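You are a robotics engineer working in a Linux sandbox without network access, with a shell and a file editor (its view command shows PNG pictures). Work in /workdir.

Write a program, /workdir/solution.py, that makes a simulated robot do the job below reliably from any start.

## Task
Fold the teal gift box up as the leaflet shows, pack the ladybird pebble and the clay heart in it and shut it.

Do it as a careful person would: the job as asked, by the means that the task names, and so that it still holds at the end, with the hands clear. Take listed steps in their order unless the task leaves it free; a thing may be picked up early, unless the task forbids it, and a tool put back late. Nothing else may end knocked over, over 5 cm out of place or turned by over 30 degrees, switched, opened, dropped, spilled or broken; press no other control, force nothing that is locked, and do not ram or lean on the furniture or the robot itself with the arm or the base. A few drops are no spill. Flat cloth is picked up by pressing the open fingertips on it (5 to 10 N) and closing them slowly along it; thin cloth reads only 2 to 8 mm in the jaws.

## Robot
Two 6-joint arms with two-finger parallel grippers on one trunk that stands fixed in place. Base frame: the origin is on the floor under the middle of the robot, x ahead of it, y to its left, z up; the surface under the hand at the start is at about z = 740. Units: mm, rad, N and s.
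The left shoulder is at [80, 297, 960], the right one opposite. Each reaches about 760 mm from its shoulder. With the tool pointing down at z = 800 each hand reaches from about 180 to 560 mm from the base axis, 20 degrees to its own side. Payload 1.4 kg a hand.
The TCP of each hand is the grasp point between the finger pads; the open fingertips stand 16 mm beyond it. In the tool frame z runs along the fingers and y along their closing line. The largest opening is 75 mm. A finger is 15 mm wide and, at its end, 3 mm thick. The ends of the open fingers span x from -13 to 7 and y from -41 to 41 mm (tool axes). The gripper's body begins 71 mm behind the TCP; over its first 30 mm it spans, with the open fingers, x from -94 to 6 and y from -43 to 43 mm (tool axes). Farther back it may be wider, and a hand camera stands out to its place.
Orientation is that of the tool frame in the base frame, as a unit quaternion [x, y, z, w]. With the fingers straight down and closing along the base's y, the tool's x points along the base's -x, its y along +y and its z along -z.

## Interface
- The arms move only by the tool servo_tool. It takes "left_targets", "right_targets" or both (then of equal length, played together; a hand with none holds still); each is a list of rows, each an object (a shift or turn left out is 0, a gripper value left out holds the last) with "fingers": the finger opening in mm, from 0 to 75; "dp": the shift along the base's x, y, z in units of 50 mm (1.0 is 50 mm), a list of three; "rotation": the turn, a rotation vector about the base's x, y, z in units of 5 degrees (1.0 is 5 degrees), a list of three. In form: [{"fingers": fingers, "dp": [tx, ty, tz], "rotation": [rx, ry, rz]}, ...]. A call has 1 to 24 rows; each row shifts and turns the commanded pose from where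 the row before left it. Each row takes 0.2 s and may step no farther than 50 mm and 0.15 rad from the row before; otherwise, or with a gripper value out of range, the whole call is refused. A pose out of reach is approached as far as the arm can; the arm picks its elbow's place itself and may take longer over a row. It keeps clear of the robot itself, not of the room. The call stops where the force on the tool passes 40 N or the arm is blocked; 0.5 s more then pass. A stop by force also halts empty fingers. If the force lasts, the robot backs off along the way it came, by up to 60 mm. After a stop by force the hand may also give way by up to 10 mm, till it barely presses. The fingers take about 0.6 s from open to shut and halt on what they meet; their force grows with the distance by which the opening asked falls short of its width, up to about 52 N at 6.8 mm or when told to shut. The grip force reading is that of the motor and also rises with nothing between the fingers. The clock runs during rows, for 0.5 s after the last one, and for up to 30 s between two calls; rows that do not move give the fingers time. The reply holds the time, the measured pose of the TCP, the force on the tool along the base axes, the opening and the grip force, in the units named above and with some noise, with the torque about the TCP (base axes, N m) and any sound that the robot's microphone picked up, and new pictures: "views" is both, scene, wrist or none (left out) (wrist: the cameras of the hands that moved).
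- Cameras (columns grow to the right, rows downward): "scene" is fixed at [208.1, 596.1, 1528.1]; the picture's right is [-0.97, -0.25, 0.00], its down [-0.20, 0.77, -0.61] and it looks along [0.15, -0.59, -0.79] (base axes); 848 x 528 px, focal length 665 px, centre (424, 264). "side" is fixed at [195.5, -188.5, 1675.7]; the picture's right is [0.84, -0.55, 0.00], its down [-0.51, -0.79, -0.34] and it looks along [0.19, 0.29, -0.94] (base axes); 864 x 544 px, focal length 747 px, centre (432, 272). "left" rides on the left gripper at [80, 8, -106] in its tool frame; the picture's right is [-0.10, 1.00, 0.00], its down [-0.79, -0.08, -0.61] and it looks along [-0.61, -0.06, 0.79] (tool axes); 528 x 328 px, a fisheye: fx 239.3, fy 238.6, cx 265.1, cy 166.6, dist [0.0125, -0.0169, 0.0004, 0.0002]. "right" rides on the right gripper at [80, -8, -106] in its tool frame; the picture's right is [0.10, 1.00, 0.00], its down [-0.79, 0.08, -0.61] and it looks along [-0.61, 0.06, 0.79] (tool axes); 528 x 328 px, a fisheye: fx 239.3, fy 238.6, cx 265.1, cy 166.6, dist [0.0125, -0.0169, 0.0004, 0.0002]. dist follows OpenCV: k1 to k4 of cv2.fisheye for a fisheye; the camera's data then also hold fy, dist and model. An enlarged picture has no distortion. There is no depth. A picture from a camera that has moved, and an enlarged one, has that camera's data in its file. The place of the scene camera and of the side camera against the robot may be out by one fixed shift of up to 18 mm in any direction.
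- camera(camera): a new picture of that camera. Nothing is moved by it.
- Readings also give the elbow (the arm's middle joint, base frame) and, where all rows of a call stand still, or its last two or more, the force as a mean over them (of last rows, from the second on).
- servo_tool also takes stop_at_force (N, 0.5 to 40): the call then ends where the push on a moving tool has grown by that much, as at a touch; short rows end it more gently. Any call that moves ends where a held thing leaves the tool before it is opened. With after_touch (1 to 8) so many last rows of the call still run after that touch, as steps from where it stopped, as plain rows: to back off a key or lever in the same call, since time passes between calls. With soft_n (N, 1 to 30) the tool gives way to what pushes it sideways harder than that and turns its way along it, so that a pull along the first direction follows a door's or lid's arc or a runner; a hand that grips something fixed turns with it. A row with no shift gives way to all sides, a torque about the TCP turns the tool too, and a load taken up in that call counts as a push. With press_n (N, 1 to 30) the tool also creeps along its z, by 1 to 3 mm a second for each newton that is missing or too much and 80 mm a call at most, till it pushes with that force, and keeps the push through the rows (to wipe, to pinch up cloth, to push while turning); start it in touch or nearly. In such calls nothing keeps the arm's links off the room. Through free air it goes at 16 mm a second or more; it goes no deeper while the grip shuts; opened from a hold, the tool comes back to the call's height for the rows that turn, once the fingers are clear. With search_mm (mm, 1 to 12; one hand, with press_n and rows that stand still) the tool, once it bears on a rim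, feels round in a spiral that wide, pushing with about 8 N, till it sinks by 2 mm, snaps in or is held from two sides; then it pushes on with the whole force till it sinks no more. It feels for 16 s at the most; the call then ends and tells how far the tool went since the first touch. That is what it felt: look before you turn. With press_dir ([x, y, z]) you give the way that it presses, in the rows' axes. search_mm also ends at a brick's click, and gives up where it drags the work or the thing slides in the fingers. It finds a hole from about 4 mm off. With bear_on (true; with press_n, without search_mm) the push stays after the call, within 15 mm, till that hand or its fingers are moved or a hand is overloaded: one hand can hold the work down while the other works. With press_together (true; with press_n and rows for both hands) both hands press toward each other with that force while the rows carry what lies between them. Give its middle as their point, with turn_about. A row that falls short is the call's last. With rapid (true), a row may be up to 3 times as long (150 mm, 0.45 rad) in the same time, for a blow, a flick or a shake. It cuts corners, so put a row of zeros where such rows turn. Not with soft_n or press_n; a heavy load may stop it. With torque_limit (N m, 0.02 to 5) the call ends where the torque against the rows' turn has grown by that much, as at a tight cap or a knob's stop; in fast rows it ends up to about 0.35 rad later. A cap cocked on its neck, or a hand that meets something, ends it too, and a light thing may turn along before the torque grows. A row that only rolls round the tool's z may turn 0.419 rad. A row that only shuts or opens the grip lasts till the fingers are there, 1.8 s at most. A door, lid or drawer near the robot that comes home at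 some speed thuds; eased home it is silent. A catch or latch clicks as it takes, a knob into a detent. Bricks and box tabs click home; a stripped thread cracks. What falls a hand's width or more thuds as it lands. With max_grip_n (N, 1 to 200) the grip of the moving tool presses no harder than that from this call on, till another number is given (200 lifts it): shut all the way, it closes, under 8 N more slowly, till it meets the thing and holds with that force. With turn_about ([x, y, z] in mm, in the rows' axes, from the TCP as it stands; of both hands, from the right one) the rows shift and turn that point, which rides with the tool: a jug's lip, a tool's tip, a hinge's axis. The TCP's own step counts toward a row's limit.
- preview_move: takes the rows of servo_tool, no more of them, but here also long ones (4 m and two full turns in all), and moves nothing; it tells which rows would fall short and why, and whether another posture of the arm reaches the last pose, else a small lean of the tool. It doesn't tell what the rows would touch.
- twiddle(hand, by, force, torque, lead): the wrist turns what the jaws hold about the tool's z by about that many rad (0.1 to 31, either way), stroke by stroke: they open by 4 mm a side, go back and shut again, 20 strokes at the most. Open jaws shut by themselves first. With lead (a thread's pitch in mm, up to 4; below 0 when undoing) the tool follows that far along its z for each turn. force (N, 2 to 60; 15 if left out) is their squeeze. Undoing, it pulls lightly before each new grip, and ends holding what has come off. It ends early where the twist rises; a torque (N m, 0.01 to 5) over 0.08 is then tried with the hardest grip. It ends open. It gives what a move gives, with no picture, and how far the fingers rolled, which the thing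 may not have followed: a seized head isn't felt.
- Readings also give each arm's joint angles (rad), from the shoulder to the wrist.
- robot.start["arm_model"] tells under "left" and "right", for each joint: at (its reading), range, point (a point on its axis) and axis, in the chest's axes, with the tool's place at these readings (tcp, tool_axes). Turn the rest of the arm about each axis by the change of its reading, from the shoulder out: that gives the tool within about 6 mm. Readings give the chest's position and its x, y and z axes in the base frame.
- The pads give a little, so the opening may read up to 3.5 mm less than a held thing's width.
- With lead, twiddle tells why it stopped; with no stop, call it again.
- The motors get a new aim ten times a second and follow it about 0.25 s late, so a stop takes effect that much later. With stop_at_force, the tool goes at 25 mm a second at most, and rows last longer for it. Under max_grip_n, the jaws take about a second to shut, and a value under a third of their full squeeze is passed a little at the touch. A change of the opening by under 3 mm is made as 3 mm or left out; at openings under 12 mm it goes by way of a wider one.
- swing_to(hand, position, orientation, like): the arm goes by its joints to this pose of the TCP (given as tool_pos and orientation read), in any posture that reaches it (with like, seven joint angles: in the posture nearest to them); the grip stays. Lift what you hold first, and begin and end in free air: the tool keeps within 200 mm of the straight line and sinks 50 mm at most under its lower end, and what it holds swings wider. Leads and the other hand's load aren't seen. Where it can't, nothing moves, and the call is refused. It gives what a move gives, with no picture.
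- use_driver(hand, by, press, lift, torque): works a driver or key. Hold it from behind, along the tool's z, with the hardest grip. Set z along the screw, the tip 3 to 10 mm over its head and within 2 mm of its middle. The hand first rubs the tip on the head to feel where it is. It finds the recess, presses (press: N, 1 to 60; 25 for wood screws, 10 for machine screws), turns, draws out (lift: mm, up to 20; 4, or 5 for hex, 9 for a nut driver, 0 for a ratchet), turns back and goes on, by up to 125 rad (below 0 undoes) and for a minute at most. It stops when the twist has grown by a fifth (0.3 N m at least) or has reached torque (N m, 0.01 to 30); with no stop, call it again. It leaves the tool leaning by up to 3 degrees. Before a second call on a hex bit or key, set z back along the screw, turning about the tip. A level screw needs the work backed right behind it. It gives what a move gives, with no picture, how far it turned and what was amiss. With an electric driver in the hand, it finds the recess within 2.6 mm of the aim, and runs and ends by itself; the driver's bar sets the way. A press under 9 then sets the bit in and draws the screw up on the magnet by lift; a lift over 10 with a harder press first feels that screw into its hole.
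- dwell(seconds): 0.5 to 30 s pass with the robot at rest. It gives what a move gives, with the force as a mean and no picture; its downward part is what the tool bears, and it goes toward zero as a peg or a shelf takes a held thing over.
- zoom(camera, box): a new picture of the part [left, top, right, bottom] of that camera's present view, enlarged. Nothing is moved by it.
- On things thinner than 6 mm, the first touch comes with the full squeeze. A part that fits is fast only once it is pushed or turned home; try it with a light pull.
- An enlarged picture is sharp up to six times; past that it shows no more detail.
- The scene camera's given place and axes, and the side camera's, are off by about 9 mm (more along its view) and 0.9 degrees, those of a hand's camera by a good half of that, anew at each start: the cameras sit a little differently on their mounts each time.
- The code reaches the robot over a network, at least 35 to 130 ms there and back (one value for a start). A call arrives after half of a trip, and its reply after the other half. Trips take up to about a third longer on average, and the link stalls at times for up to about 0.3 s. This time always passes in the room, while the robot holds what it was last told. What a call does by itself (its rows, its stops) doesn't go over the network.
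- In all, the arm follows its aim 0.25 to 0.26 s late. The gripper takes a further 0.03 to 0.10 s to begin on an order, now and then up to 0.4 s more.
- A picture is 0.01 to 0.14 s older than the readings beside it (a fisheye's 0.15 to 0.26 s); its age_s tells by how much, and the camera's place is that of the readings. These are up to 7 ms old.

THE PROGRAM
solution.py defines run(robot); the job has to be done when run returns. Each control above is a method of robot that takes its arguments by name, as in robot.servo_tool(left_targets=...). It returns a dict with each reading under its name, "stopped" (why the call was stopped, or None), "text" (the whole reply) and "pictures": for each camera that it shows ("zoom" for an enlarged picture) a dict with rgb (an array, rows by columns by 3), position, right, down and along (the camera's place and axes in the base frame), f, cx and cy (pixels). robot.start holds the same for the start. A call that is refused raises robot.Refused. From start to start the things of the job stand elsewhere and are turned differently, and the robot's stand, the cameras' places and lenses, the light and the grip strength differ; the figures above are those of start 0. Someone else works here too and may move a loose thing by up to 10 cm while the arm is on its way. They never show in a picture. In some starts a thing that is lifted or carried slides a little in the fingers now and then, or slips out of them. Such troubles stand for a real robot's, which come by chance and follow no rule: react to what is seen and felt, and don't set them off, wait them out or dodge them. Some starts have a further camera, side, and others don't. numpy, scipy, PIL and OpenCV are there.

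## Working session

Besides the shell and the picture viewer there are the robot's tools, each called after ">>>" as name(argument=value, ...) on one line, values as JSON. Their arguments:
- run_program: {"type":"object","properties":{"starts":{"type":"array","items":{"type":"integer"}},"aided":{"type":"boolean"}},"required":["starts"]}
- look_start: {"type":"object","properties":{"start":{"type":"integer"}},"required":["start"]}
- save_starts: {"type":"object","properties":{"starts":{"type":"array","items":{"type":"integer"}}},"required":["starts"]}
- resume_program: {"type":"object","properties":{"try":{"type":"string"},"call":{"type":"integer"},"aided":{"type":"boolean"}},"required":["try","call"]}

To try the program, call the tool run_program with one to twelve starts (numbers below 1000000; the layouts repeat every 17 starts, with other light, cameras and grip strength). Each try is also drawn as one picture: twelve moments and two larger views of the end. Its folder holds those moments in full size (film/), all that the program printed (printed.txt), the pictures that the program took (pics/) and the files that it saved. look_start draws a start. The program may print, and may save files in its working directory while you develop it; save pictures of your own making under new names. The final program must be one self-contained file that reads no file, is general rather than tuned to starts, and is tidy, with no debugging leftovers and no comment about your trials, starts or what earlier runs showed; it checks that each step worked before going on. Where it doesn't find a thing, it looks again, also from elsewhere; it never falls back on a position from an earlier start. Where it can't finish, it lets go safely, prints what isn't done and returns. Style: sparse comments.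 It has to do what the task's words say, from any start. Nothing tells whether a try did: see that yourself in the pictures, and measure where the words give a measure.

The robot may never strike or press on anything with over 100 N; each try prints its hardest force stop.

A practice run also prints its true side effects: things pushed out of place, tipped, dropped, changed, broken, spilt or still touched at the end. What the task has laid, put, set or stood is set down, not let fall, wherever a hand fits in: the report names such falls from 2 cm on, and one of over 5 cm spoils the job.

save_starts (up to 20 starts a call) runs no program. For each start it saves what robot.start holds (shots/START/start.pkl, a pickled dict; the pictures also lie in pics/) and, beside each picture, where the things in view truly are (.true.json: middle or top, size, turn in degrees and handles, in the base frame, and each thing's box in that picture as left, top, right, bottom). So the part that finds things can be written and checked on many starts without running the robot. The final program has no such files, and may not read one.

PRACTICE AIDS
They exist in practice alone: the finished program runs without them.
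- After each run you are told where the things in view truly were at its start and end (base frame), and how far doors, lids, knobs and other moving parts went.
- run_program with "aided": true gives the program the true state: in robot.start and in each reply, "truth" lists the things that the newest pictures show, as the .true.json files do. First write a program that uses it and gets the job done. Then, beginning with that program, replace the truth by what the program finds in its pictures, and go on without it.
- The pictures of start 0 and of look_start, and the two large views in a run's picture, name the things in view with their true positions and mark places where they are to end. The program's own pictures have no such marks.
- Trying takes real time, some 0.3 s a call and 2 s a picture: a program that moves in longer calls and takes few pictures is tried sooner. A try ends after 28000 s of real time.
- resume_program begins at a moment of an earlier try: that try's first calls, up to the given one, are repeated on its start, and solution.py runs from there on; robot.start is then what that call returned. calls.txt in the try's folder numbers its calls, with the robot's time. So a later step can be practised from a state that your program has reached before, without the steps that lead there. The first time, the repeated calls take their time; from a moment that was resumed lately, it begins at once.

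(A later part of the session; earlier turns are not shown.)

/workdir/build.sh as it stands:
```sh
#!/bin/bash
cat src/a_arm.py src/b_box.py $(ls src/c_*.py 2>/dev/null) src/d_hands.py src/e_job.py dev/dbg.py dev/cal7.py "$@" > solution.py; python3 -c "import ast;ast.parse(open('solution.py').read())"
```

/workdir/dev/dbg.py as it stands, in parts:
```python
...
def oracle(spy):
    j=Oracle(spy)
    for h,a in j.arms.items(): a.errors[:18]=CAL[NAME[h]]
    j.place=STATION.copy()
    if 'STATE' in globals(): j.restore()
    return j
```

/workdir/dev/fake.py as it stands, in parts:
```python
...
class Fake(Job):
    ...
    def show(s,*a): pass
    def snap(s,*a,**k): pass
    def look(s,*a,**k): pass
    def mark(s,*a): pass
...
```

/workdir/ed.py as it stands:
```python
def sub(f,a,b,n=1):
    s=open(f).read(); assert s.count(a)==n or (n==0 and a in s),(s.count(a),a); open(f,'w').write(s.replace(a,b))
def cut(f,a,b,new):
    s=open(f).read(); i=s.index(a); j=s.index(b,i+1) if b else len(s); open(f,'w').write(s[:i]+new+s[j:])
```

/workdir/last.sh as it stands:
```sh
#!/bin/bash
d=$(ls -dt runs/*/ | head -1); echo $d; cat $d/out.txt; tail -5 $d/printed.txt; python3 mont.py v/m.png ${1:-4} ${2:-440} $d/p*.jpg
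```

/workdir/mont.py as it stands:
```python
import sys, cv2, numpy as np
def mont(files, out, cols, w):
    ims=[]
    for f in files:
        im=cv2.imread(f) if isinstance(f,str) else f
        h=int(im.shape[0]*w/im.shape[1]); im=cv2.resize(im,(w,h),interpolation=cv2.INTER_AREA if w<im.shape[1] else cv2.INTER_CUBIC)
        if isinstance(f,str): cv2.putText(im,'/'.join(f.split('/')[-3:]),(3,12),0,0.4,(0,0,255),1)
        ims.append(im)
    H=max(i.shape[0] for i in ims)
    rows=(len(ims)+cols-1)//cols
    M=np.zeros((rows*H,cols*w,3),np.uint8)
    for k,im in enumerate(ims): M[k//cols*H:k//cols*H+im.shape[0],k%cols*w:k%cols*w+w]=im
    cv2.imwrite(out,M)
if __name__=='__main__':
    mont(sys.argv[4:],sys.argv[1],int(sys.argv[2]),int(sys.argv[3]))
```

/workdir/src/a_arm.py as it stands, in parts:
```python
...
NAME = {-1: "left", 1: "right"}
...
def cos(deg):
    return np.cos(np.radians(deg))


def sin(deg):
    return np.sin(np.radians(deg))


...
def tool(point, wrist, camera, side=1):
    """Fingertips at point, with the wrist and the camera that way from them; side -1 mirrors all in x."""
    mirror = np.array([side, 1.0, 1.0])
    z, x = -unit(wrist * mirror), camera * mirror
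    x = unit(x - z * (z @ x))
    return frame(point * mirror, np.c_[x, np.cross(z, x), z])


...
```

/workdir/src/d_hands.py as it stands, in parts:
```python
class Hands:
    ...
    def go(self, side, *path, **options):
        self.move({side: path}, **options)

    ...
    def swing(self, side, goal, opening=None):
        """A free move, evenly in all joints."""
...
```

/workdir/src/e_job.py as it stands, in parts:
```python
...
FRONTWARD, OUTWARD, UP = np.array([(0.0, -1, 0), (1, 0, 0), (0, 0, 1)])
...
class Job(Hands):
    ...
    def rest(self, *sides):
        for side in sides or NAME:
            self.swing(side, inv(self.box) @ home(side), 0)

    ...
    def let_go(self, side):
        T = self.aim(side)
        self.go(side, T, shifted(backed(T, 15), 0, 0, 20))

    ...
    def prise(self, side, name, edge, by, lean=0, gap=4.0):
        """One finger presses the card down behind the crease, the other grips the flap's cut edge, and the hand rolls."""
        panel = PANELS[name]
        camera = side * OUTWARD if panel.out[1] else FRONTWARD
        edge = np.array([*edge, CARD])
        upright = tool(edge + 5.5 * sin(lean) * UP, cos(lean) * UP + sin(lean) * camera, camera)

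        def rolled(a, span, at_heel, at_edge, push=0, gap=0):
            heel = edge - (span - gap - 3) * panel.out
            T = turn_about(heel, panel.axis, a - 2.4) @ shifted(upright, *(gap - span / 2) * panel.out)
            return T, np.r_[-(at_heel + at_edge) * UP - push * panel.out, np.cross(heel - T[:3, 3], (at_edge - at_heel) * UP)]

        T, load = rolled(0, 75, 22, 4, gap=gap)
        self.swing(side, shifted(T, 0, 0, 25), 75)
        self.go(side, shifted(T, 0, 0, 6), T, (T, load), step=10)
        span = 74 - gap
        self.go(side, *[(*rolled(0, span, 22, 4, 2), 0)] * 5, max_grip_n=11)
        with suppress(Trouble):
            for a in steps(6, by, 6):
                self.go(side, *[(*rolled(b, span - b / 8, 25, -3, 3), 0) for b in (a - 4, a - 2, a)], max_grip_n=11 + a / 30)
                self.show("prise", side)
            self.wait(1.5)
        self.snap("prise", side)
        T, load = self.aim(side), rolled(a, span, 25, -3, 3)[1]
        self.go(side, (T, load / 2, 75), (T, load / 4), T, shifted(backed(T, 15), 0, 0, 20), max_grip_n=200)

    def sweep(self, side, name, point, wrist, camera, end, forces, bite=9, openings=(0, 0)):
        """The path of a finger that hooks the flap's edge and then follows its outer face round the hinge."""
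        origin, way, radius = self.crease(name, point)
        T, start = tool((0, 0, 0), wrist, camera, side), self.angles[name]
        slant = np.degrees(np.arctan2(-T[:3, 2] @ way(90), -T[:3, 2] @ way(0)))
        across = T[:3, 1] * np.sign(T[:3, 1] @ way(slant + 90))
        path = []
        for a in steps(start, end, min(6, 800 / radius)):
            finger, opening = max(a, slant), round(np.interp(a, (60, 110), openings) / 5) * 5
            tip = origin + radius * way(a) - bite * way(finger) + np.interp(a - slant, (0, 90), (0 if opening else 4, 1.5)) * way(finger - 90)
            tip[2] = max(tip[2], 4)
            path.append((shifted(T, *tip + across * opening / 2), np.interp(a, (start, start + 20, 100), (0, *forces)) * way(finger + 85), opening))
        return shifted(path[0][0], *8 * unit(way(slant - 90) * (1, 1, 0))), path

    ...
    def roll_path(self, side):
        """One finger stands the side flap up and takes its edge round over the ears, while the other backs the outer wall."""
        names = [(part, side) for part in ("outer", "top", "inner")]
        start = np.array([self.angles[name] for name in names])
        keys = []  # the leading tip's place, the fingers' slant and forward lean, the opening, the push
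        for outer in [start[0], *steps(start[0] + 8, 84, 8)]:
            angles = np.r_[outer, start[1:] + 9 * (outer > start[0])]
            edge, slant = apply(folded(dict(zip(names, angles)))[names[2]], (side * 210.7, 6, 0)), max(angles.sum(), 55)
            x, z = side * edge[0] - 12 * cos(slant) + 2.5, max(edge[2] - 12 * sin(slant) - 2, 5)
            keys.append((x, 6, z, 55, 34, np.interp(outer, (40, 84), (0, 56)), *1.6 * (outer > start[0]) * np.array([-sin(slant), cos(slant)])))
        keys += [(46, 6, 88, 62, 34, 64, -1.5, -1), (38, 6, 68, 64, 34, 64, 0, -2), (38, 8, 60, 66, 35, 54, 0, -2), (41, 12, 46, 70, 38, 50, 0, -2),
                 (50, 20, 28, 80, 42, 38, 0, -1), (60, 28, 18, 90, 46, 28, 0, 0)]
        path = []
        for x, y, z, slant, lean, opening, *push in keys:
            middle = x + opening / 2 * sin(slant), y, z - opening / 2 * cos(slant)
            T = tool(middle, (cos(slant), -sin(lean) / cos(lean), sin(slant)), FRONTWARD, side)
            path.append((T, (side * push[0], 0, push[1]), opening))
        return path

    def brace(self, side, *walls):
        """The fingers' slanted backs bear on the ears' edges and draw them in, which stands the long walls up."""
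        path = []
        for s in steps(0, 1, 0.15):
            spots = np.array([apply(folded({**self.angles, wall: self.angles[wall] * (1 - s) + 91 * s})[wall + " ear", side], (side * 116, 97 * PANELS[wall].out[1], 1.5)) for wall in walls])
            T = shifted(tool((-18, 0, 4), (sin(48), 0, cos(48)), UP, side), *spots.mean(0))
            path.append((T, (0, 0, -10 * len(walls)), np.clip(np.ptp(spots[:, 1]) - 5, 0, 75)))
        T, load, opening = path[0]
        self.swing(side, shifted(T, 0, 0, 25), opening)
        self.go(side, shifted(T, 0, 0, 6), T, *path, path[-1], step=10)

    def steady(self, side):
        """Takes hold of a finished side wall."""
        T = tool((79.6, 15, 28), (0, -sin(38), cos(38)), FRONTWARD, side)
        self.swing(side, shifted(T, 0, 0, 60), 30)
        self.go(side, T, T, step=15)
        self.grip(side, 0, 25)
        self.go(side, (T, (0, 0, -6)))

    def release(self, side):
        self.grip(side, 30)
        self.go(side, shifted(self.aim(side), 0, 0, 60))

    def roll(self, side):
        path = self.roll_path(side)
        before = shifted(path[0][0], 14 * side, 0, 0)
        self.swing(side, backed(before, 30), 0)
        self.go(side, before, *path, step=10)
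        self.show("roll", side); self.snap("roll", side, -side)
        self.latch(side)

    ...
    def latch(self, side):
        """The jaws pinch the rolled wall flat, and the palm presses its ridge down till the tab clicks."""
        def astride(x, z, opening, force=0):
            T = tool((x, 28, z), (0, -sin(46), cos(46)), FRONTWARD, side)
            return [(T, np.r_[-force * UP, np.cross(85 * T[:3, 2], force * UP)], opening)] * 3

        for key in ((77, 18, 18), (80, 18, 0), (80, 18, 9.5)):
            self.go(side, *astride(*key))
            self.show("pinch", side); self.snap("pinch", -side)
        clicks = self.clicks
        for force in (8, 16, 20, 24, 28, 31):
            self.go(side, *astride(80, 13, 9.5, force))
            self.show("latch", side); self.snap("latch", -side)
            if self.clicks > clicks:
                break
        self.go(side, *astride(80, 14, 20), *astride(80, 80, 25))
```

View /workdir/v/m.png

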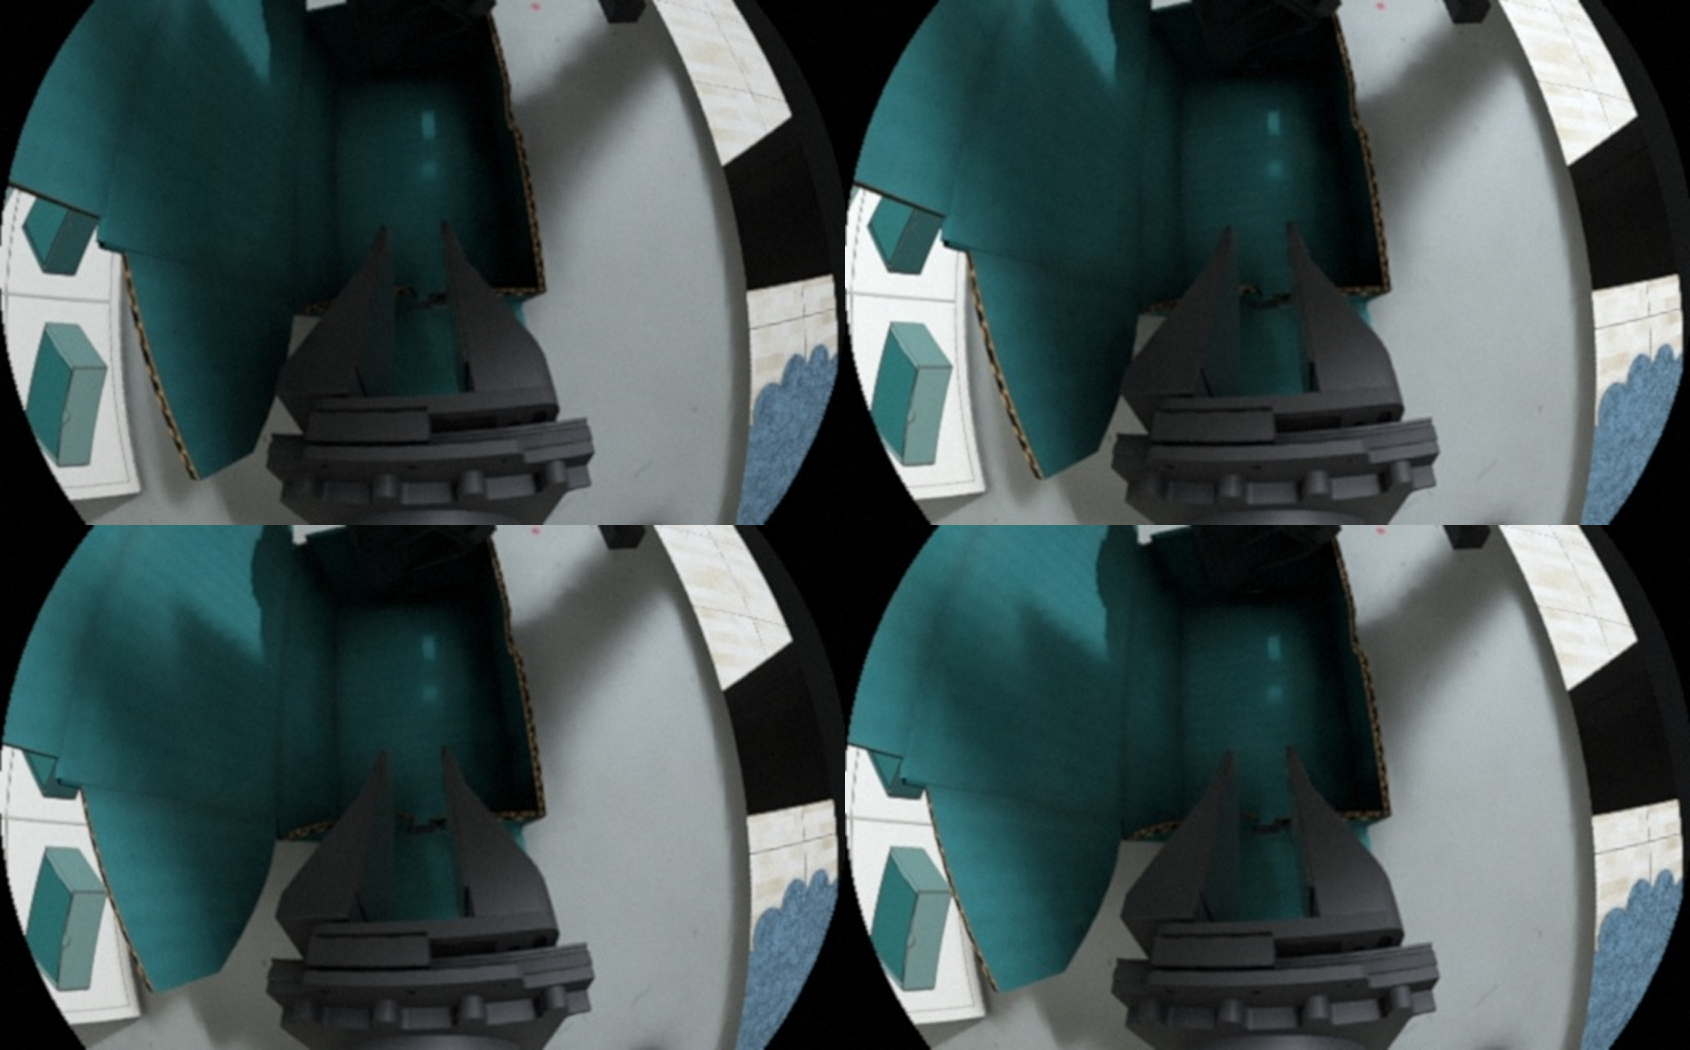

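```bash
cd /workdir && python3 - <<'E'
from ed import *
f='src/e_job.py'
sub(f,"T = tool((x, 28, z), (0, -sin(46), cos(46)), FRONTWARD, side)","T = tool((x, 38, z), (0, -sin(47), cos(47)), FRONTWARD, side)")
sub(f,"(50, 20, 28, 80, 42, 38, 0, -1), (60, 28, 18, 90, 46, 28, 0, 0)","(48, 26, 28, 80, 43, 40, 0, -1), (58, 38, 18, 90, 47, 30, 0, 0)")
sub(f,"(41, 12, 46, 70, 38, 50, 0, -2)","(41, 16, 46, 70, 39, 50, 0, -2)")
sub(f,"(*rolled(0, span, 22, 4, 2), 0)","(*rolled(0, span, 24, 2, 5), 0)")
sub(f,"rolled(b, span - b / 8, 25, -3, 3)","rolled(b, span - b / 30, 26, -3, 6)")
E
cat > dev/x2.py <<'E'
def main(spy):
    j=oracle(spy)
    for s in NAME: j.prise(s,('inner',s),(s*210.7,-25),42,12,3); j.rest(s); j.look()
E
./build.sh runs/029_start7/mark_s2.txt dev/x2.py
```

```text
(no output)
```

>>> resume_program(try="029_start7", call=81, aided=true)

```text
start 7: the program ran to its end; ended at 183 s after 37 calls; force stops 0; side effects: none; picture: runs/070_start7/film.png
truly, at the start (base frame, mm): teal gift box middle [364.0, -8.0, 741.0], turned -98.0 degrees; ladybird pebble middle [286.0, 249.0, 751.0], turned -126.0 degrees; teal gift box inside top [368.0, -8.0, 743.0], turned -98.0 degrees; clay heart middle [290.0, -398.0, 748.0], turned -104.0 degrees; teal gift box right inner wall middle [340.0, -187.0, 741.0], turned to -0.0 degrees (shut 90.0, open 0.0); teal gift box right wall top middle [345.0, -154.0, 741.0], turned to -0.0 degrees (shut 90.0, open 0.0); teal gift box right outer wall middle [349.0, -121.0, 741.0], turned to -0.0 degrees (shut 90.0, open 0.0); teal gift box right back ear middle [428.0, -118.0, 741.0], turned to 0.0 degrees (shut 90.0, open 0.0); teal gift box right lid wing middle [507.0, -122.0, 741.0], turned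 to 0.0 degrees (shut 90.0, open 0.0); teal gift box right front ear middle [273.0, -98.0, 741.0], turned to -0.0 degrees (shut 90.0, open 0.0); teal gift box left front ear middle [300.0, 103.0, 741.0], turned to -0.0 degrees (shut 90.0, open 0.0); teal gift box front wall middle [286.0, 3.0, 741.0], turned to 0.0 degrees (shut 90.0, open 0.0); teal gift box back wall middle [443.0, -18.0, 741.0], turned to -0.0 degrees (shut 90.0, open 0.0); teal gift box left outer wall middle [379.0, 105.0, 741.0], turned to -0.0 degrees (shut 90.0, open 0.0); teal gift box left wall top middle [384.0, 139.0, 741.0], turned to -0.0 degrees (shut 90.0, open 0.0); teal gift box lid middle [520.0, -28.0, 741.0], turned to -0.0 degrees (shut 90.0, open 0.0)
truly, at the end (base frame, mm): teal gift box middle [398.0, -1.0, 742.0], turned -93.0 degrees; ladybird pebble middle [286.0, 249.0, 751.0], turned -126.0 degrees; teal gift box inside top [402.0, -1.0, 743.0], turned -93.0 degrees; clay heart middle [290.0, -398.0, 748.0], turned -104.0 degrees; teal gift box right inner wall middle [390.0, -179.0, 753.0], turned to 21.0 degrees (shut 90.0, open 0.0); teal gift box left inner wall middle [406.0, 178.0, 752.0], turned to 19.6 degrees (shut 90.0, open 0.0); teal gift box right lid wing middle [476.0, -99.0, 844.0], turned to 1.4 degrees (shut 90.0, open 0.0); teal gift box right wall top middle [391.0, -149.0, 742.0], turned to 1.3 degrees (shut 90.0, open 0.0); teal gift box left wall top middle [405.0, 147.0, 742.0], turned to 0.1 degrees (shut 90.0, open 0.0); teal gift box left lid wing middle [485.0, 89.0, 844.0], turned to 0.0 degrees (shut 90.0, open 0.0); teal gift box right back ear middle [452.0, -105.0, 769.0], turned to -0.6 degrees (shut 90.0, open 0.0); teal gift box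 right outer wall middle [393.0, -115.0, 742.0], turned to -0.0 degrees (shut 90.0, open 0.0); teal gift box left outer wall middle [403.0, 113.0, 741.0], turned to 0.0 degrees (shut 90.0, open 0.0); teal gift box left back ear middle [461.0, 97.0, 769.0], turned to -0.6 degrees (shut 90.0, open 0.0); teal gift box left front ear middle [325.0, 104.0, 742.0], turned to 1.3 degrees (shut 90.0, open 0.0); teal gift box right front ear middle [315.0, -99.0, 742.0], turned to 0.1 degrees (shut 90.0, open 0.0)
truly, parts that move: teal gift box right inner wall turns from 90 (shut) to 0 (open) degrees: -0 at the start, -0 to 46.4 on the way, 21 at the end; teal gift box right wall top turns from 90 (shut) to 0 (open) degrees: -0 at the start, -0 to 12.4 on the way, 1.3 at the end; teal gift box right outer wall turns from 90 (shut) to 0 (open) degrees: -0 at the start, -0.1 to -0 on the way, -0 at the end; teal gift box right back ear turns from 90 (shut) to 0 (open) degrees: 0 at the start, -0.6 to 0 on the way, -0.6 at the end; teal gift box right lid wing turns from 90 (shut) to 0 (open) degrees: 0 at the start, 0 to 1.4 on the way, 1.4 at the end; teal gift box right front ear turns from 90 (shut) to 0 (open) degrees: -0 at the start, -0 to 0.1 on the way, 0.1 at the end; teal gift box left front ear turns from 90 (shut) to 0 (open) degrees: -0 at the start, -0 to 1.3 on the way, 1.3 at the end; teal gift box front wall turns from 90 (shut) to 0 (open) degrees: 0 at the start, 0 to 0.1 on the way, 0.1 at the end
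```

```bash
cd /workdir && ./last.sh 2 800 | cut -c1-230; cat > dev/x2.py <<'E'
def main(spy):
    j=oracle(spy)
    j.brace(-1,'front','back'); j.look()
    j.roll(1); j.rest(1); j.look(); j.let_go(-1); j.rest(); j.look(); j.mark('rollR')
    if not j.clicks: return
    j.steady(1); j.look()
    j.trace=6; j.roll(-1); j.trace=0; j.rest(-1); j.release(1); j.rest(); j.look(); j.mark('rollL')
E
./build.sh runs/069_start7/mark_ears4.txt dev/x2.py
```

```text
runs/070_start7/
85 prise L p [-174.7  -28.     4.1] err [ 0.5 -3.  -2. ] F [-7.9 -2.  23.7] o 69.0 g 9.9 q [ 22.  33. 115.  23.  96.  20.]
86 prise L p [-173.5  -27.9    7.8] err [ 1.2 -2.9 -1.7] F [-8.5 -1.3 22.1] o 68.6 g 9.0 q [ 25.  34. 112.  27. 101.  22.]
87 prise L p [-172.8  -27.7   11.1] err [ 1.3 -2.7 -1.6] F [-6.6 -1.3 22.1] o 66.6 g 11.8 q [ 28.  37. 108.  32. 107.  24.]
88 prise L p [-171.1  -27.4   13.9] err [ 1.8 -2.4 -2. ] F [-8.2 -1.8 23.7] o 66.1 g 9.8 q [ 30.  39. 105.  36. 113.  27.]
89 prise L p [-169.4  -27.7   16.7] err [ 2.1 -2.7 -2.1] F [-7.2 -0.  23.9] o 64.3 g 9.0 q [ 33.  42. 100.  42. 118.  30.]
90 prise L p [-167.8  -27.3   18.9] err [ 2.  -2.3 -2.7] F [-7.2 -0.  23.3] o 62.6 g 8.1 q [ 35.  46.  95.  48. 123.  33.]
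91 prise L p [-166.6  -27.6   19.6] err [ 1.3 -2.6 -4.5] F [-4.8  3.2 22.1] o 57.4 g 8.1 q [ 37.  51.  89.  55. 127.  37.]
93 t=148 prise [398.0, 0.0, 742.0] -93.0 0 back=72 iL=44
100 t=156 look [399.0, 0.0, 742.0] -93.0 0 iL=20
104 prise R p [174.1 -28.    3.6] err [-1.1 -3.  -2.6] F [ 6.6 -1.7 21.2] o 69.8 g 10.6 q [ 26.  30. 120.  19. 100.  23.]
105 prise R p [173.2 -27.6   6.9] err [-1.5 -2.6 -2.6] F [ 8.3 -1.4 23.4] o 69.4 g 9.0 q [ 29.  32. 117.  24. 105.  25.]
106 prise R p [171.4 -26.9  10.8] err [-2.6 -1.9 -1.9] F [ 6.7 -0.2 22.8] o 69.0 g 9.2 q [ 32.  34. 112.  30. 111.  28.]
107 prise R p [169.6 -26.3  13.8] err [-3.3 -1.3 -2.1] F [ 7.  -0.1 24. ] o 68.5 g 9.9 q [ 34.  37. 107.  36. 115.  30.]
108 prise R p [167.2 -26.2  16.7] err [-4.3 -1.2 -2.1] F [ 7.1 -1.8 24.3] o 67.7 g 9.3 q [ 37.  41. 102.  42. 119.  33.]
109 prise R p [164.8 -25.9  19.4] err [-5.  -0.9 -2.2] F [ 7.3 -1.  23.3] o 66.2 g 8.1 q [ 39.  45.  96.  50. 124.  37.]
110 prise R p [163.1 -25.8  21.5] err [-4.8 -0.8 -2.7] F [ 5.2  0.9 23.6] o 63.5 g 7.4 q [ 41.  50.  89.  57. 127.  40.]
112 t=175 prise [398.0, -1.0, 742.0] -93.0 0 back=72 iL=20 iR=46
118 t=183 look [398.0, -1.0, 742.0] -93.0 0 iL=20 iR=21
```

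>>> resume_program(try="069_start7", call=205, aided=true)

```text
start 7: the program ran to its end; ended at 416 s after 45 calls; force stops 0; side effects: none; picture: runs/071_start7/film.png
truly, at the start (base frame, mm): teal gift box middle [364.0, -8.0, 741.0], turned -98.0 degrees; ladybird pebble middle [286.0, 249.0, 751.0], turned -126.0 degrees; teal gift box inside top [368.0, -8.0, 743.0], turned -98.0 degrees; clay heart middle [290.0, -398.0, 748.0], turned -104.0 degrees; teal gift box right inner wall middle [340.0, -187.0, 741.0], turned to -0.0 degrees (shut 90.0, open 0.0); teal gift box right wall top middle [345.0, -154.0, 741.0], turned to -0.0 degrees (shut 90.0, open 0.0); teal gift box right outer wall middle [349.0, -121.0, 741.0], turned to -0.0 degrees (shut 90.0, open 0.0); teal gift box right back ear middle [428.0, -118.0, 741.0], turned to 0.0 degrees (shut 90.0, open 0.0); teal gift box right lid wing middle [507.0, -122.0, 741.0], turned to 0.0 degrees (shut 90.0, open 0.0); teal gift box right front ear middle [273.0, -98.0, 741.0], turned to -0.0 degrees (shut 90.0, open 0.0); teal gift box left front ear middle [300.0, 103.0, 741.0], turned to -0.0 degrees (shut 90.0, open 0.0); teal gift box front wall middle [286.0, 3.0, 741.0], turned to 0.0 degrees (shut 90.0, open 0.0); teal gift box back wall middle [443.0, -18.0, 741.0], turned to -0.0 degrees (shut 90.0, open 0.0); teal gift box left outer wall middle [379.0, 105.0, 741.0], turned to -0.0 degrees (shut 90.0, open 0.0); teal gift box left wall top middle [384.0, 139.0, 741.0], turned to -0.0 degrees (shut 90.0, open 0.0); teal gift box lid middle [520.0, -28.0, 741.0], turned to -0.0 degrees (shut 90.0, open 0.0)
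truly, at the end (base frame, mm): teal gift box middle [413.0, 2.0, 741.0], turned -89.0 degrees; ladybird pebble middle [286.0, 249.0, 751.0], turned -126.0 degrees; teal gift box inside top [417.0, 2.0, 743.0], turned -89.0 degrees; clay heart middle [290.0, -398.0, 748.0], turned -104.0 degrees; teal gift box left inner wall middle [409.0, 181.0, 752.0], turned to 19.6 degrees (shut 90.0, open 0.0); teal gift box right wall top middle [415.0, -119.0, 793.0], turned to 39.2 degrees (shut 90.0, open 0.0); teal gift box left wall top middle [409.0, 150.0, 742.0], turned to 0.7 degrees (shut 90.0, open 0.0); teal gift box right inner wall middle [415.0, -90.0, 804.0], turned to 74.2 degrees (shut 90.0, open 0.0); teal gift box left lid wing middle [484.0, 98.0, 847.0], turned to 0.0 degrees (shut 90.0, open 0.0); teal gift box right lid wing middle [487.0, -90.0, 847.0], turned to 1.3 degrees (shut 90.0, open 0.0); teal gift box right outer wall middle [415.0, -100.0, 766.0], turned to 51.7 degrees (shut 90.0, open 0.0); teal gift box left front ear middle [375.0, 83.0, 775.0], turned to 86.2 degrees (shut 90.0, open 0.0); teal gift box left outer wall middle [410.0, 116.0, 742.0], turned to 0.2 degrees (shut 90.0, open 0.0); teal gift box right front ear middle [378.0, -79.0, 775.0], turned to 89.4 degrees (shut 90.0, open 0.0); teal gift box left back ear middle [446.0, 79.0, 774.0], turned to 99.8 degrees (shut 90.0, open 0.0); teal gift box right back ear middle [449.0, -78.0, 774.0], turned to 86.2 degrees (shut 90.0, open 0.0)
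truly, parts that move: teal gift box right inner wall turns from 90 (shut) to 0 (open) degrees: -0 at the start, -0 to 136.8 on the way, 74.2 at the end; teal gift box right wall top turns from 90 (shut) to 0 (open) degrees: -0 at the start, -0 to 69.7 on the way, 39.2 at the end; teal gift box right outer wall turns from 90 (shut) to 0 (open) degrees: -0 at the start, -0.1 to 90.5 on the way, 51.7 at the end; teal gift box right back ear turns from 90 (shut) to 0 (open) degrees: 0 at the start, -0.6 to 164.3 on the way, 86.2 at the end; teal gift box right lid wing turns from 90 (shut) to 0 (open) degrees: 0 at the start, 0 to 1.4 on the way, 1.3 at the end; teal gift box right front ear turns from 90 (shut) to 0 (open) degrees: -0 at the start, -0 to 162.3 on the way, 89.4 at the end; teal gift box left front ear turns from 90 (shut) to 0 (open) degrees: -0 at the start, -0 to 172 on the way, 86.2 at the end; teal gift box front wall turns from 90 (shut) to 0 (open) degrees: 0 at the start, 0 to 127.3 on the way, 75 at the end
```

```bash
cd /workdir && ./last.sh 5 380 | cut -c1-230
```

```text
runs/071_start7/
212 t=370 look [406.0, -2.0, 741.0] -89.0 0 front=88 back=89 feL=105 beL=106 iL=20 feR=94 beR=95
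215 roll R p [71.2 30.1 16.9] err [-1.9 -7.9 -1.1] F [ 2.4 -4.8  4.9] o 29.3 g 1.0 q [ 41.  33. 125. -18. 119.  26.]
217 t=383 roll [409.0, -1.0, 741.0] -88.0 0 front=89 back=90 feL=108 beL=112 feR=90 beR=90 oR=90 tR=19 iR=137
  >> 218 stopped in row 3 (right hand): the held thing left the tool; the commanded pose is now the measured one
219 pinch R p [76.6 32.6 17.3] err [-0.4 -5.4 -0.7] F [-2.9 -0.8  4.7] o 16.6 g 2.6 q [ 41.  33. 126. -20. 119.  25.]
220 t=386 pinch [410.0, 0.0, 741.0] -87.0 0 front=89 back=90 feL=98 beL=100 feR=90 beR=90 oR=90 tR=44 iR=126
221 pinch R p [80.  33.1 16.7] err [ 0.  -4.9 -1.3] F [-1.9  1.1 -0.1] o 8.3 g 44.6 q [ 40.  33. 127. -21. 118.  24.]
222 t=387 pinch [410.0, 0.0, 741.0] -87.0 0 front=90 back=90 feL=98 beL=100 feR=90 beR=90 oR=90 tR=56 iR=123
223 pinch R p [78.8 35.7 18.2] err [-1.2 -2.3  0.2] F [-1.4 -0.5 -0.1] o 10.6 g 8.9 q [ 40.  33. 127. -22. 119.  24.]
224 t=389 pinch [410.0, 1.0, 741.0] -87.0 0 front=91 back=90 feL=97 beL=100 feR=90 beR=90 oR=90 tR=54 iR=123
  >> 225 stopped in row 4 (right hand): the held thing left the tool; the commanded pose is now the measured one
226 latch R p [78.1 34.2 14. ] err [-1.9 -3.8  1. ] F [ 3.8 -5.  14.4] o 9.1 g 2.2 q [ 40.  33. 127. -23. 118.  24.]
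227 t=392 latch [413.0, 2.0, 741.0] -89.0 0 front=91 back=90 feL=94 beL=100 feR=90 beR=90 oR=90 tR=61 iR=118
228 latch R p [78.3 33.  11.7] err [-1.7 -5.  -1.3] F [ 0.4 -4.6 21.2] o 9.1 g 2.5 q [ 40.  34. 127. -23. 118.  24.]
229 t=393 latch [413.0, 2.0, 741.0] -89.0 0 front=91 back=80 feL=94 beL=100 feR=90 beR=90 oR=90 tR=66 iR=114
230 latch R p [78.8 31.   9.8] err [-1.2 -7.  -3.2] F [-0.6 -4.7 26.2] o 9.1 g 2.3 q [ 40.  34. 127. -23. 118.  24.]
231 t=394 latch [413.0, 2.0, 741.0] -89.0 0 front=91 back=80 feL=93 beL=100 feR=90 beR=90 oR=90 tR=67 iR=112
232 latch R p [80.8 26.9  3.5] err [  0.8 -11.1  -9.5] F [ 0.4 -3.9 28. ] o 9.3 g 1.8 q [ 40.  34. 127. -22. 118.  25.]
233 t=395 latch [413.0, 2.0, 741.0] -89.0 0 front=91 back=80 feL=93 beL=100 feR=90 beR=90 oR=90 tR=68 iR=112
234 latch R p [80.7 26.   2. ] err [  0.7 -12.  -11. ] F [-0.5 -2.4 31.1] o 9.3 g 2.7 q [ 40.  35. 127. -21. 118.  25.]
235 t=396 latch [413.0, 2.0, 741.0] -89.0 0 front=91 back=80 feL=93 beL=100 feR=90 beR=90 oR=90 tR=69 iR=111
236 latch R p [80.3 25.3  1.1] err [  0.3 -12.7 -11.9] F [-0.2 -2.1 34. ] o 9.3 g 2.4 q [ 40.  35. 127. -22. 117.  25.]
237 t=398 latch [413.0, 2.0, 741.0] -89.0 0 front=91 back=80 feL=93 beL=100 feR=90 beR=90 oR=90 tR=70 iR=110
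243 t=407 look [413.0, 2.0, 742.0] -89.0 0 front=92 back=77 feL=93 beL=100 iL=20 feR=89 tR=50 iR=88
250 t=416 look [413.0, 2.0, 741.0] -89.0 0 feL=86 beL=100 iL=20 feR=89 beR=86 oR=52 tR=39 iR=74
MARK rollR 250
```

```bash
cd /workdir && cat > dev/x2.py <<'E'
def main(spy):
    j=oracle(spy)
    def pose(x,y,z,lean): return tool((x,y,z),(0,-sin(lean),cos(lean)),FRONTWARD,1)
    j.swing(1,pose(80,30,80,47),40)
    for x,o,lean in ((79.6,40,47),(88,40,47),(71,40,47),(79.6,14,47),(79.6,10,47)):
        j.go(1,(pose(x,32,26,lean),(0,0,0),o),pose(x,32,22,lean),pose(x,32,22,lean)); 
        for z,F in ((16,0),(12,0),(10,5),(10,15),(10,22),(10,28)):
            T=pose(x,32,z,lean)
            j.go(1,*[(T,np.r_[-F*UP,np.cross(85*T[:3,2],F*UP)])]*3); j.show(f'{x} {o} {z} {F}',1)
        j.snap('p',1)
    j.go(1,pose(80,30,80,47))
E
./build.sh runs/068_start7/mark_rollR.txt dev/x2.py
```

```text
(no output)
```

>>> resume_program(try="068_start7", call=317, aided=true)

```text
start 7: the program ran to its end; ended at 532 s after 42 calls; force stops 0; side effects: gift box right side is still touched; gift box right inner is still touched; gift box right dust is still touched; picture: runs/072_start7/film.png
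truly, at the start (base frame, mm): teal gift box middle [364.0, -8.0, 741.0], turned -98.0 degrees; ladybird pebble middle [286.0, 249.0, 751.0], turned -126.0 degrees; teal gift box inside top [368.0, -8.0, 743.0], turned -98.0 degrees; clay heart middle [290.0, -398.0, 748.0], turned -104.0 degrees; teal gift box right inner wall middle [340.0, -187.0, 741.0], turned to -0.0 degrees (shut 90.0, open 0.0); teal gift box right wall top middle [345.0, -154.0, 741.0], turned to -0.0 degrees (shut 90.0, open 0.0); teal gift box right outer wall middle [349.0, -121.0, 741.0], turned to -0.0 degrees (shut 90.0, open 0.0); teal gift box right back ear middle [428.0, -118.0, 741.0], turned to 0.0 degrees (shut 90.0, open 0.0); teal gift box right lid wing middle [507.0, -122.0, 741.0], turned to 0.0 degrees (shut 90.0, open 0.0); teal gift box right front ear middle [273.0, -98.0, 741.0], turned to -0.0 degrees (shut 90.0, open 0.0); teal gift box left front ear middle [300.0, 103.0, 741.0], turned to -0.0 degrees (shut 90.0, open 0.0); teal gift box front wall middle [286.0, 3.0, 741.0], turned to 0.0 degrees (shut 90.0, open 0.0); teal gift box back wall middle [443.0, -18.0, 741.0], turned to -0.0 degrees (shut 90.0, open 0.0); teal gift box left outer wall middle [379.0, 105.0, 741.0], turned to -0.0 degrees (shut 90.0, open 0.0); teal gift box left wall top middle [384.0, 139.0, 741.0], turned to -0.0 degrees (shut 90.0, open 0.0); teal gift box lid middle [520.0, -28.0, 741.0], turned to -0.0 degrees (shut 90.0, open 0.0)
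truly, at the end (base frame, mm): teal gift box middle [410.0, 5.0, 798.0], turned -94.0 degrees; ladybird pebble middle [286.0, 249.0, 751.0], turned -126.0 degrees; teal gift box inside top [414.0, 4.0, 800.0], turned -94.0 degrees; clay heart middle [290.0, -398.0, 748.0], turned -104.0 degrees; teal gift box right back ear middle [430.0, -76.0, 833.0], turned to 89.4 degrees (shut 90.0, open 0.0); teal gift box right outer wall middle [402.0, -77.0, 833.0], turned to 89.6 degrees (shut 90.0, open 0.0); teal gift box right inner wall middle [402.0, -70.0, 833.0], turned to 88.5 degrees (shut 90.0, open 0.0); teal gift box right wall top middle [401.0, -72.0, 863.0], turned to 91.9 degrees (shut 90.0, open 0.0); teal gift box right front ear middle [374.0, -71.0, 831.0], turned to 89.4 degrees (shut 90.0, open 0.0); teal gift box back wall middle [458.0, 3.0, 831.0], turned to 88.6 degrees (shut 90.0, open 0.0); teal gift box right lid wing middle [450.0, -87.0, 913.0], turned to -0.8 degrees (shut 90.0, open 0.0); teal gift box front wall middle [359.0, 10.0, 826.0], turned to 88.1 degrees (shut 90.0, open 0.0); teal gift box lid middle [457.0, 7.0, 909.0], turned to -1.0 degrees (shut 90.0, open 0.0); teal gift box left inner wall middle [423.0, 184.0, 800.0], turned to 18.2 degrees (shut 90.0, open 0.0); teal gift box left wall top middle [421.0, 152.0, 791.0], turned to 0.3 degrees (shut 90.0, open 0.0); teal gift box left back ear middle [443.0, 82.0, 825.0], turned to 94.0 degrees (shut 90.0, open 0.0)
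truly, parts that move: teal gift box right inner wall turns from 90 (shut) to 0 (open) degrees: -0 at the start, -0 to 124.4 on the way, 88.5 at the end; teal gift box right wall top turns from 90 (shut) to 0 (open) degrees: -0 at the start, -0 to 93.7 on the way, 91.9 at the end; teal gift box right outer wall turns from 90 (shut) to 0 (open) degrees: -0 at the start, -0 to 90.5 on the way, 89.6 at the end; teal gift box right back ear turns from 90 (shut) to 0 (open) degrees: 0 at the start, 0 to 89.9 on the way, 89.4 at the end; teal gift box right lid wing turns from 90 (shut) to 0 (open) degrees: 0 at the start, -0.8 to 1.3 on the way, -0.8 at the end; teal gift box right front ear turns from 90 (shut) to 0 (open) degrees: -0 at the start, -0 to 89.9 on the way, 89.4 at the end; teal gift box left front ear turns from 90 (shut) to 0 (open) degrees: -0 at the start, -0 to 105.4 on the way, 95.3 at the end; teal gift box front wall turns from 90 (shut) to 0 (open) degrees: 0 at the start, 0 to 88.1 on the way, 88.1 at the end
```

```bash
cd /workdir && ./last.sh 3 528 | cut -c1-130
```

```text
runs/072_start7/
320 79.6 40 16 0 R p [79.8 29.4 13.7] err [ 0.2 -2.6 -2.3] F [0.4 0.4 2.1] o 40.0 g 0.1 q [ 43.  33. 126. -18. 122.  30.]
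321 79.6 40 12 0 R p [78.2 30.9 13.3] err [-1.4 -1.1  1.3] F [ 0.4 -1.3  3.4] o 40.0 g 0.1 q [ 43.  34. 126. -19. 122.  30.]
322 79.6 40 10 5 R p [78.3 30.5 12.2] err [-1.3 -1.4  2.2] F [ 2.1 -2.8 10. ] o 40.0 g 0.2 q [ 43.  34. 126. -19. 123.  30.]
323 79.6 40 10 15 R p [77.9 28.7 10. ] err [-1.7 -3.3  0. ] F [ 1.7 -1.4 19.9] o 40.0 g 0.4 q [ 43.  34. 126. -20. 122.  30.]
324 79.6 40 10 22 R p [79.9 24.5  5. ] err [ 0.3 -7.5 -5. ] F [ 2.6 -2.1 25.8] o 40.0 g 0.0 q [ 43.  35. 126. -19. 122.  31.]
325 79.6 40 10 28 R p [81.9 22.6  0.7] err [ 2.3 -9.4 -9.3] F [-0.6 -0.6 30.6] o 40.0 g 0.0 q [ 43.  35. 126. -18. 122.  30.]
326 t=490 p [408.0, 7.0, 742.0] -93.0 0 front=88 back=88 feL=95 beL=94 iL=18 feR=90 beR=90 oR=90 tR=90 iR=90
328 88 40 16 0 R p [88.5 29.8 14.9] err [ 0.5 -2.2 -1.1] F [-1.3 -0.8  1.4] o 40.0 g 0.1 q [ 42.  32. 127. -19. 122.  29.]
329 88 40 12 0 R p [87.5 30.9 13.2] err [-0.5 -1.1  1.2] F [-0.5 -1.1  3.1] o 40.0 g 0.3 q [ 42.  33. 127. -20. 122.  29.]
330 88 40 10 5 R p [87.2 30.3 12. ] err [-0.8 -1.7  2. ] F [-0.1 -2.4 10.7] o 40.0 g 0.4 q [ 42.  33. 127. -20. 122.  29.]
331 88 40 10 15 R p [86.9 28.1  9.4] err [-1.1 -3.9 -0.6] F [ 2.  -2.5 19.9] o 40.0 g 0.2 q [ 42.  33. 127. -20. 121.  29.]
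332 88 40 10 22 R p [88.8 24.2  4.7] err [ 0.8 -7.8 -5.3] F [ 1.4 -2.4 25.7] o 40.0 g 0.3 q [ 42.  34. 128. -20. 121.  29.]
333 88 40 10 28 R p [89.9 21.4  0.6] err [  1.9 -10.6  -9.4] F [-0.1 -2.1 31.2] o 40.0 g 0.1 q [ 42.  34. 128. -20. 121.  29.]
334 t=500 p [407.0, -2.0, 742.0] -93.0 0 front=88 back=88 feL=95 beL=94 iL=18 feR=89 beR=89 oR=90 tR=90 iR=89
336 71 40 16 0 R p [72.  30.7 15.2] err [ 1.  -1.3 -0.8] F [ 1.6 -0.6  1.7] o 40.0 g 0.1 q [ 43.  34. 124. -17. 123.  31.]
337 71 40 12 0 R p [71.2 31.7 13.5] err [ 0.2 -0.3  1.5] F [ 2.4 -0.3  3.6] o 40.0 g 0.2 q [ 43.  34. 124. -17. 123.  31.]
338 71 40 10 5 R p [71.1 31.  12.3] err [ 0.1 -1.   2.3] F [ 2.  -2.7 10.5] o 40.0 g 0.3 q [ 44.  35. 124. -18. 123.  31.]
339 71 40 10 15 R p [71.9 29.6  9.7] err [ 0.9 -2.4 -0.3] F [-0.7 -0.5 18.7] o 40.0 g 0.2 q [ 44.  35. 124. -17. 123.  31.]
340 71 40 10 22 R p [75.  26.4  5.9] err [ 4.  -5.6 -4.1] F [ 0.4 -0.9 26.6] o 40.0 g 0.1 q [ 44.  35. 124. -17. 123.  31.]
341 71 40 10 28 R p [77.2 23.8  0.6] err [ 6.2 -8.2 -9.4] F [-1.2 -0.2 29.2] o 40.0 g 0.3 q [ 44.  36. 124. -16. 124.  30.]
342 t=510 p [407.0, 1.0, 742.0] -93.0 1 front=88 back=88 feL=95 beL=94 iL=18 feR=89 beR=89 oR=90 tR=93 iR=87
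344 79.6 14 16 0 R p [82.7 31.1 15.5] err [ 3.1 -0.9 -0.5] F [0.1 0.  2.1] o 14.1 g 0.0 q [ 42.  33. 126. -18. 123.  30.]
345 79.6 14 12 0 R p [81.9 32.  13.2] err [ 2.2 -0.   1.2] F [ 0.4 -2.   3.1] o 14.1 g 0.3 q [ 42.  34. 126. -19. 123.  30.]
346 79.6 14 10 5 R p [81.5 31.  12.1] err [ 1.9 -1.   2.1] F [ 1.1 -1.3 11.3] o 14.1 g 0.9 q [ 42.  34. 126. -19. 123.  30.]
347 79.6 14 10 15 R p [81.2 29.2  9.4] err [ 1.6 -2.8 -0.6] F [ 0.9 -2.5 20.8] o 14.1 g 0.9 q [ 42.  34. 126. -19. 122.  30.]
348 79.6 14 10 22 R p [83.4 25.1  4.9] err [ 3.8 -6.9 -5.1] F [ 1.1 -2.3 26. ] o 14.1 g 0.4 q [ 43.  34. 126. -18. 122.  30.]
349 79.6 14 10 28 R p [84.9 22.6  0.4] err [ 5.3 -9.4 -9.6] F [ 1.  -2.1 30.6] o 14.1 g 0.1 q [ 43.  35. 126. -18. 122.  30.]
350 t=520 p [407.0, 4.0, 742.0] -92.0 0 front=88 back=88 feL=95 beL=94 iL=18 feR=89 beR=89 oR=90 tR=94 iR=86
352 79.6 10 16 0 R p [82.4 30.1 15.6] err [ 2.8 -1.9 -0.4] F [ 0.4 -0.5  2.4] o 10.1 g 0.0 q [ 42.  33. 126. -18. 122.  30.]
353 79.6 10 12 0 R p [81.4 30.3 13. ] err [ 1.8 -1.6  1. ] F [ 1.2 -2.5  4.3] o 10.1 g 0.3 q [ 42.  33. 126. -19. 122.  30.]
354 79.6 10 10 5 R p [82.  30.  11.7] err [ 2.4 -2.   1.7] F [ 0.6 -1.  10.3] o 10.1 g 0.7 q [ 42.  34. 126. -19. 122.  30.]
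355 79.6 10 10 15 R p [81.2 27.9  9.3] err [ 1.6 -4.1 -0.7] F [ 2.4 -2.3 20. ] o 10.1 g 1.1 q [ 42.  34. 126. -19. 122.  30.]
356 79.6 10 10 22 R p [83.6 23.8  4. ] err [ 4.  -8.2 -6. ] F [ 0.8 -1.9 27.4] o 10.1 g 0.1 q [ 43.  34. 126. -18. 122.  30.]
357 79.6 10 10 28 R p [84.4 21.1 -0.1] err [  4.8 -10.9 -10.1] F [ 0.4 -1.4 31.8] o 10.1 g 1.1 q [ 43.  35. 126. -17. 122.  30.]
358 t=531 p [406.0, 6.0, 742.0] -92.0 0 front=88 back=88 feL=95 beL=94 iL=18 feR=90 beR=90 oR=90 tR=93 iR=87
```

```bash
cd /workdir; python3 - <<'E'
from ed import *
f='src/e_job.py'
sub(f,"T = tool((x, 38, z), (0, -sin(47), cos(47)), FRONTWARD, side)","T = tool((x, 32, z), (-0.07, -sin(46), cos(46)), FRONTWARD, side)")
cut(f,"        keys += [(46, 6","        path = []",'''        keys += [(46, 26, 88, 62, 42, 64, -1.5, -1), (38, 32, 68, 64, 44, 64, 0, -2), (38, 32, 60, 66, 45, 54, 0, -2), (41, 32, 46, 70, 45, 50, 0, -2),
                 (50, 32, 28, 80, 46, 38, 0, -1), (60, 32, 18, 90, 46, 28, 0, 0)]
''')
sub(f,"keys.append((x, 6, z, 55, 34,","keys.append((x, 6 + outer / 5, z, 55, 34 + outer / 12,")
sub(f,"for key in ((77, 18, 18), (80, 18, 0), (80, 18, 9.5)):","for key in ((79, 18, 20), (82, 18, 12)):")
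sub(f,"astride(80, 13, 9.5, force)","astride(82, 13, 12, force)")
sub(f,"*astride(80, 14, 20), *astride(80, 80, 25)","*astride(82, 14, 26), *astride(80, 80, 26)")
sub(f,"(*rolled(0, span, 24, 2, 5), 0)","(*rolled(0, span, 22, 4, 2), 0)")
sub(f,"rolled(b, span - b / 30, 26, -3, 6)","rolled(b, span - b / 10, 25, -3, 4)")
sub(f,"+ 91 * s}","+ 89 * s}")
E
./build.sh runs/069_start7/mark_ears4.txt dev/x2.py
```

```text
(no output)
```

>>> resume_program(try="069_start7", call=205, aided=true)

```text
start 7: the program ran to its end; ended at 417 s after 42 calls; force stops 0; side effects: none; picture: runs/073_start7/film.png
truly, at the start (base frame, mm): teal gift box middle [364.0, -8.0, 741.0], turned -98.0 degrees; ladybird pebble middle [286.0, 249.0, 751.0], turned -126.0 degrees; teal gift box inside top [368.0, -8.0, 743.0], turned -98.0 degrees; clay heart middle [290.0, -398.0, 748.0], turned -104.0 degrees; teal gift box right inner wall middle [340.0, -187.0, 741.0], turned to -0.0 degrees (shut 90.0, open 0.0); teal gift box right wall top middle [345.0, -154.0, 741.0], turned to -0.0 degrees (shut 90.0, open 0.0); teal gift box right outer wall middle [349.0, -121.0, 741.0], turned to -0.0 degrees (shut 90.0, open 0.0); teal gift box right back ear middle [428.0, -118.0, 741.0], turned to 0.0 degrees (shut 90.0, open 0.0); teal gift box right lid wing middle [507.0, -122.0, 741.0], turned to 0.0 degrees (shut 90.0, open 0.0); teal gift box right front ear middle [273.0, -98.0, 741.0], turned to -0.0 degrees (shut 90.0, open 0.0); teal gift box left front ear middle [300.0, 103.0, 741.0], turned to -0.0 degrees (shut 90.0, open 0.0); teal gift box front wall middle [286.0, 3.0, 741.0], turned to 0.0 degrees (shut 90.0, open 0.0); teal gift box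 back wall middle [443.0, -18.0, 741.0], turned to -0.0 degrees (shut 90.0, open 0.0); teal gift box left outer wall middle [379.0, 105.0, 741.0], turned to -0.0 degrees (shut 90.0, open 0.0); teal gift box left wall top middle [384.0, 139.0, 741.0], turned to -0.0 degrees (shut 90.0, open 0.0); teal gift box lid middle [520.0, -28.0, 741.0], turned to -0.0 degrees (shut 90.0, open 0.0)
truly, at the end (base frame, mm): teal gift box middle [398.0, -8.0, 742.0], turned -90.0 degrees; ladybird pebble middle [286.0, 249.0, 751.0], turned -126.0 degrees; teal gift box inside top [402.0, -8.0, 743.0], turned -90.0 degrees; clay heart middle [290.0, -398.0, 748.0], turned -104.0 degrees; teal gift box right back ear middle [442.0, -88.0, 777.0], turned to 88.6 degrees (shut 90.0, open 0.0); teal gift box right lid wing middle [498.0, -102.0, 837.0], turned to 1.3 degrees (shut 90.0, open 0.0); teal gift box right front ear middle [361.0, -92.0, 775.0], turned to 78.7 degrees (shut 90.0, open 0.0); teal gift box right outer wall middle [398.0, -122.0, 742.0], turned to -0.0 degrees (shut 90.0, open 0.0); teal gift box back wall middle [461.0, -8.0, 768.0], turned to 61.2 degrees (shut 90.0, open 0.0); teal gift box lid middle [499.0, -8.0, 837.0], turned to 0.1 degrees (shut 90.0, open 0.0); teal gift box right wall top middle [398.0, -156.0, 742.0], turned to 0.5 degrees (shut 90.0, open 0.0); teal gift box front wall middle [341.0, -8.0, 771.0], turned to 74.7 degrees (shut 90.0, open 0.0); teal gift box right inner wall middle [398.0, -187.0, 752.0], turned to 19.5 degrees (shut 90.0, open 0.0); teal gift box tuck flap middle [535.0, -8.0, 902.0], turned to -0.6 degrees (shut 90.0, open 0.0); teal gift box left back ear middle [442.0, 68.0, 777.0], turned to 99.8 degrees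 (shut 90.0, open 0.0); teal gift box left front ear middle [361.0, 68.0, 775.0], turned to 100.1 degrees (shut 90.0, open 0.0)
truly, parts that move: teal gift box right inner wall turns from 90 (shut) to 0 (open) degrees: -0 at the start, -0 to 19.5 on the way, 19.5 at the end; teal gift box right wall top turns from 90 (shut) to 0 (open) degrees: -0 at the start, -0 to 0.5 on the way, 0.5 at the end; teal gift box right outer wall turns from 90 (shut) to 0 (open) degrees: -0 at the start, -0 to -0 on the way, -0 at the end; teal gift box right back ear turns from 90 (shut) to 0 (open) degrees: 0 at the start, 0 to 95.3 on the way, 88.6 at the end; teal gift box right lid wing turns from 90 (shut) to 0 (open) degrees: 0 at the start, 0 to 1.3 on the way, 1.3 at the end; teal gift box right front ear turns from 90 (shut) to 0 (open) degrees: -0 at the start, -0 to 94.2 on the way, 78.7 at the end; teal gift box left front ear turns from 90 (shut) to 0 (open) degrees: -0 at the start, -0 to 100.2 on the way, 100.1 at the end; teal gift box front wall turns from 90 (shut) to 0 (open) degrees: 0 at the start, 0 to 76.2 on the way, 74.7 at the end
```

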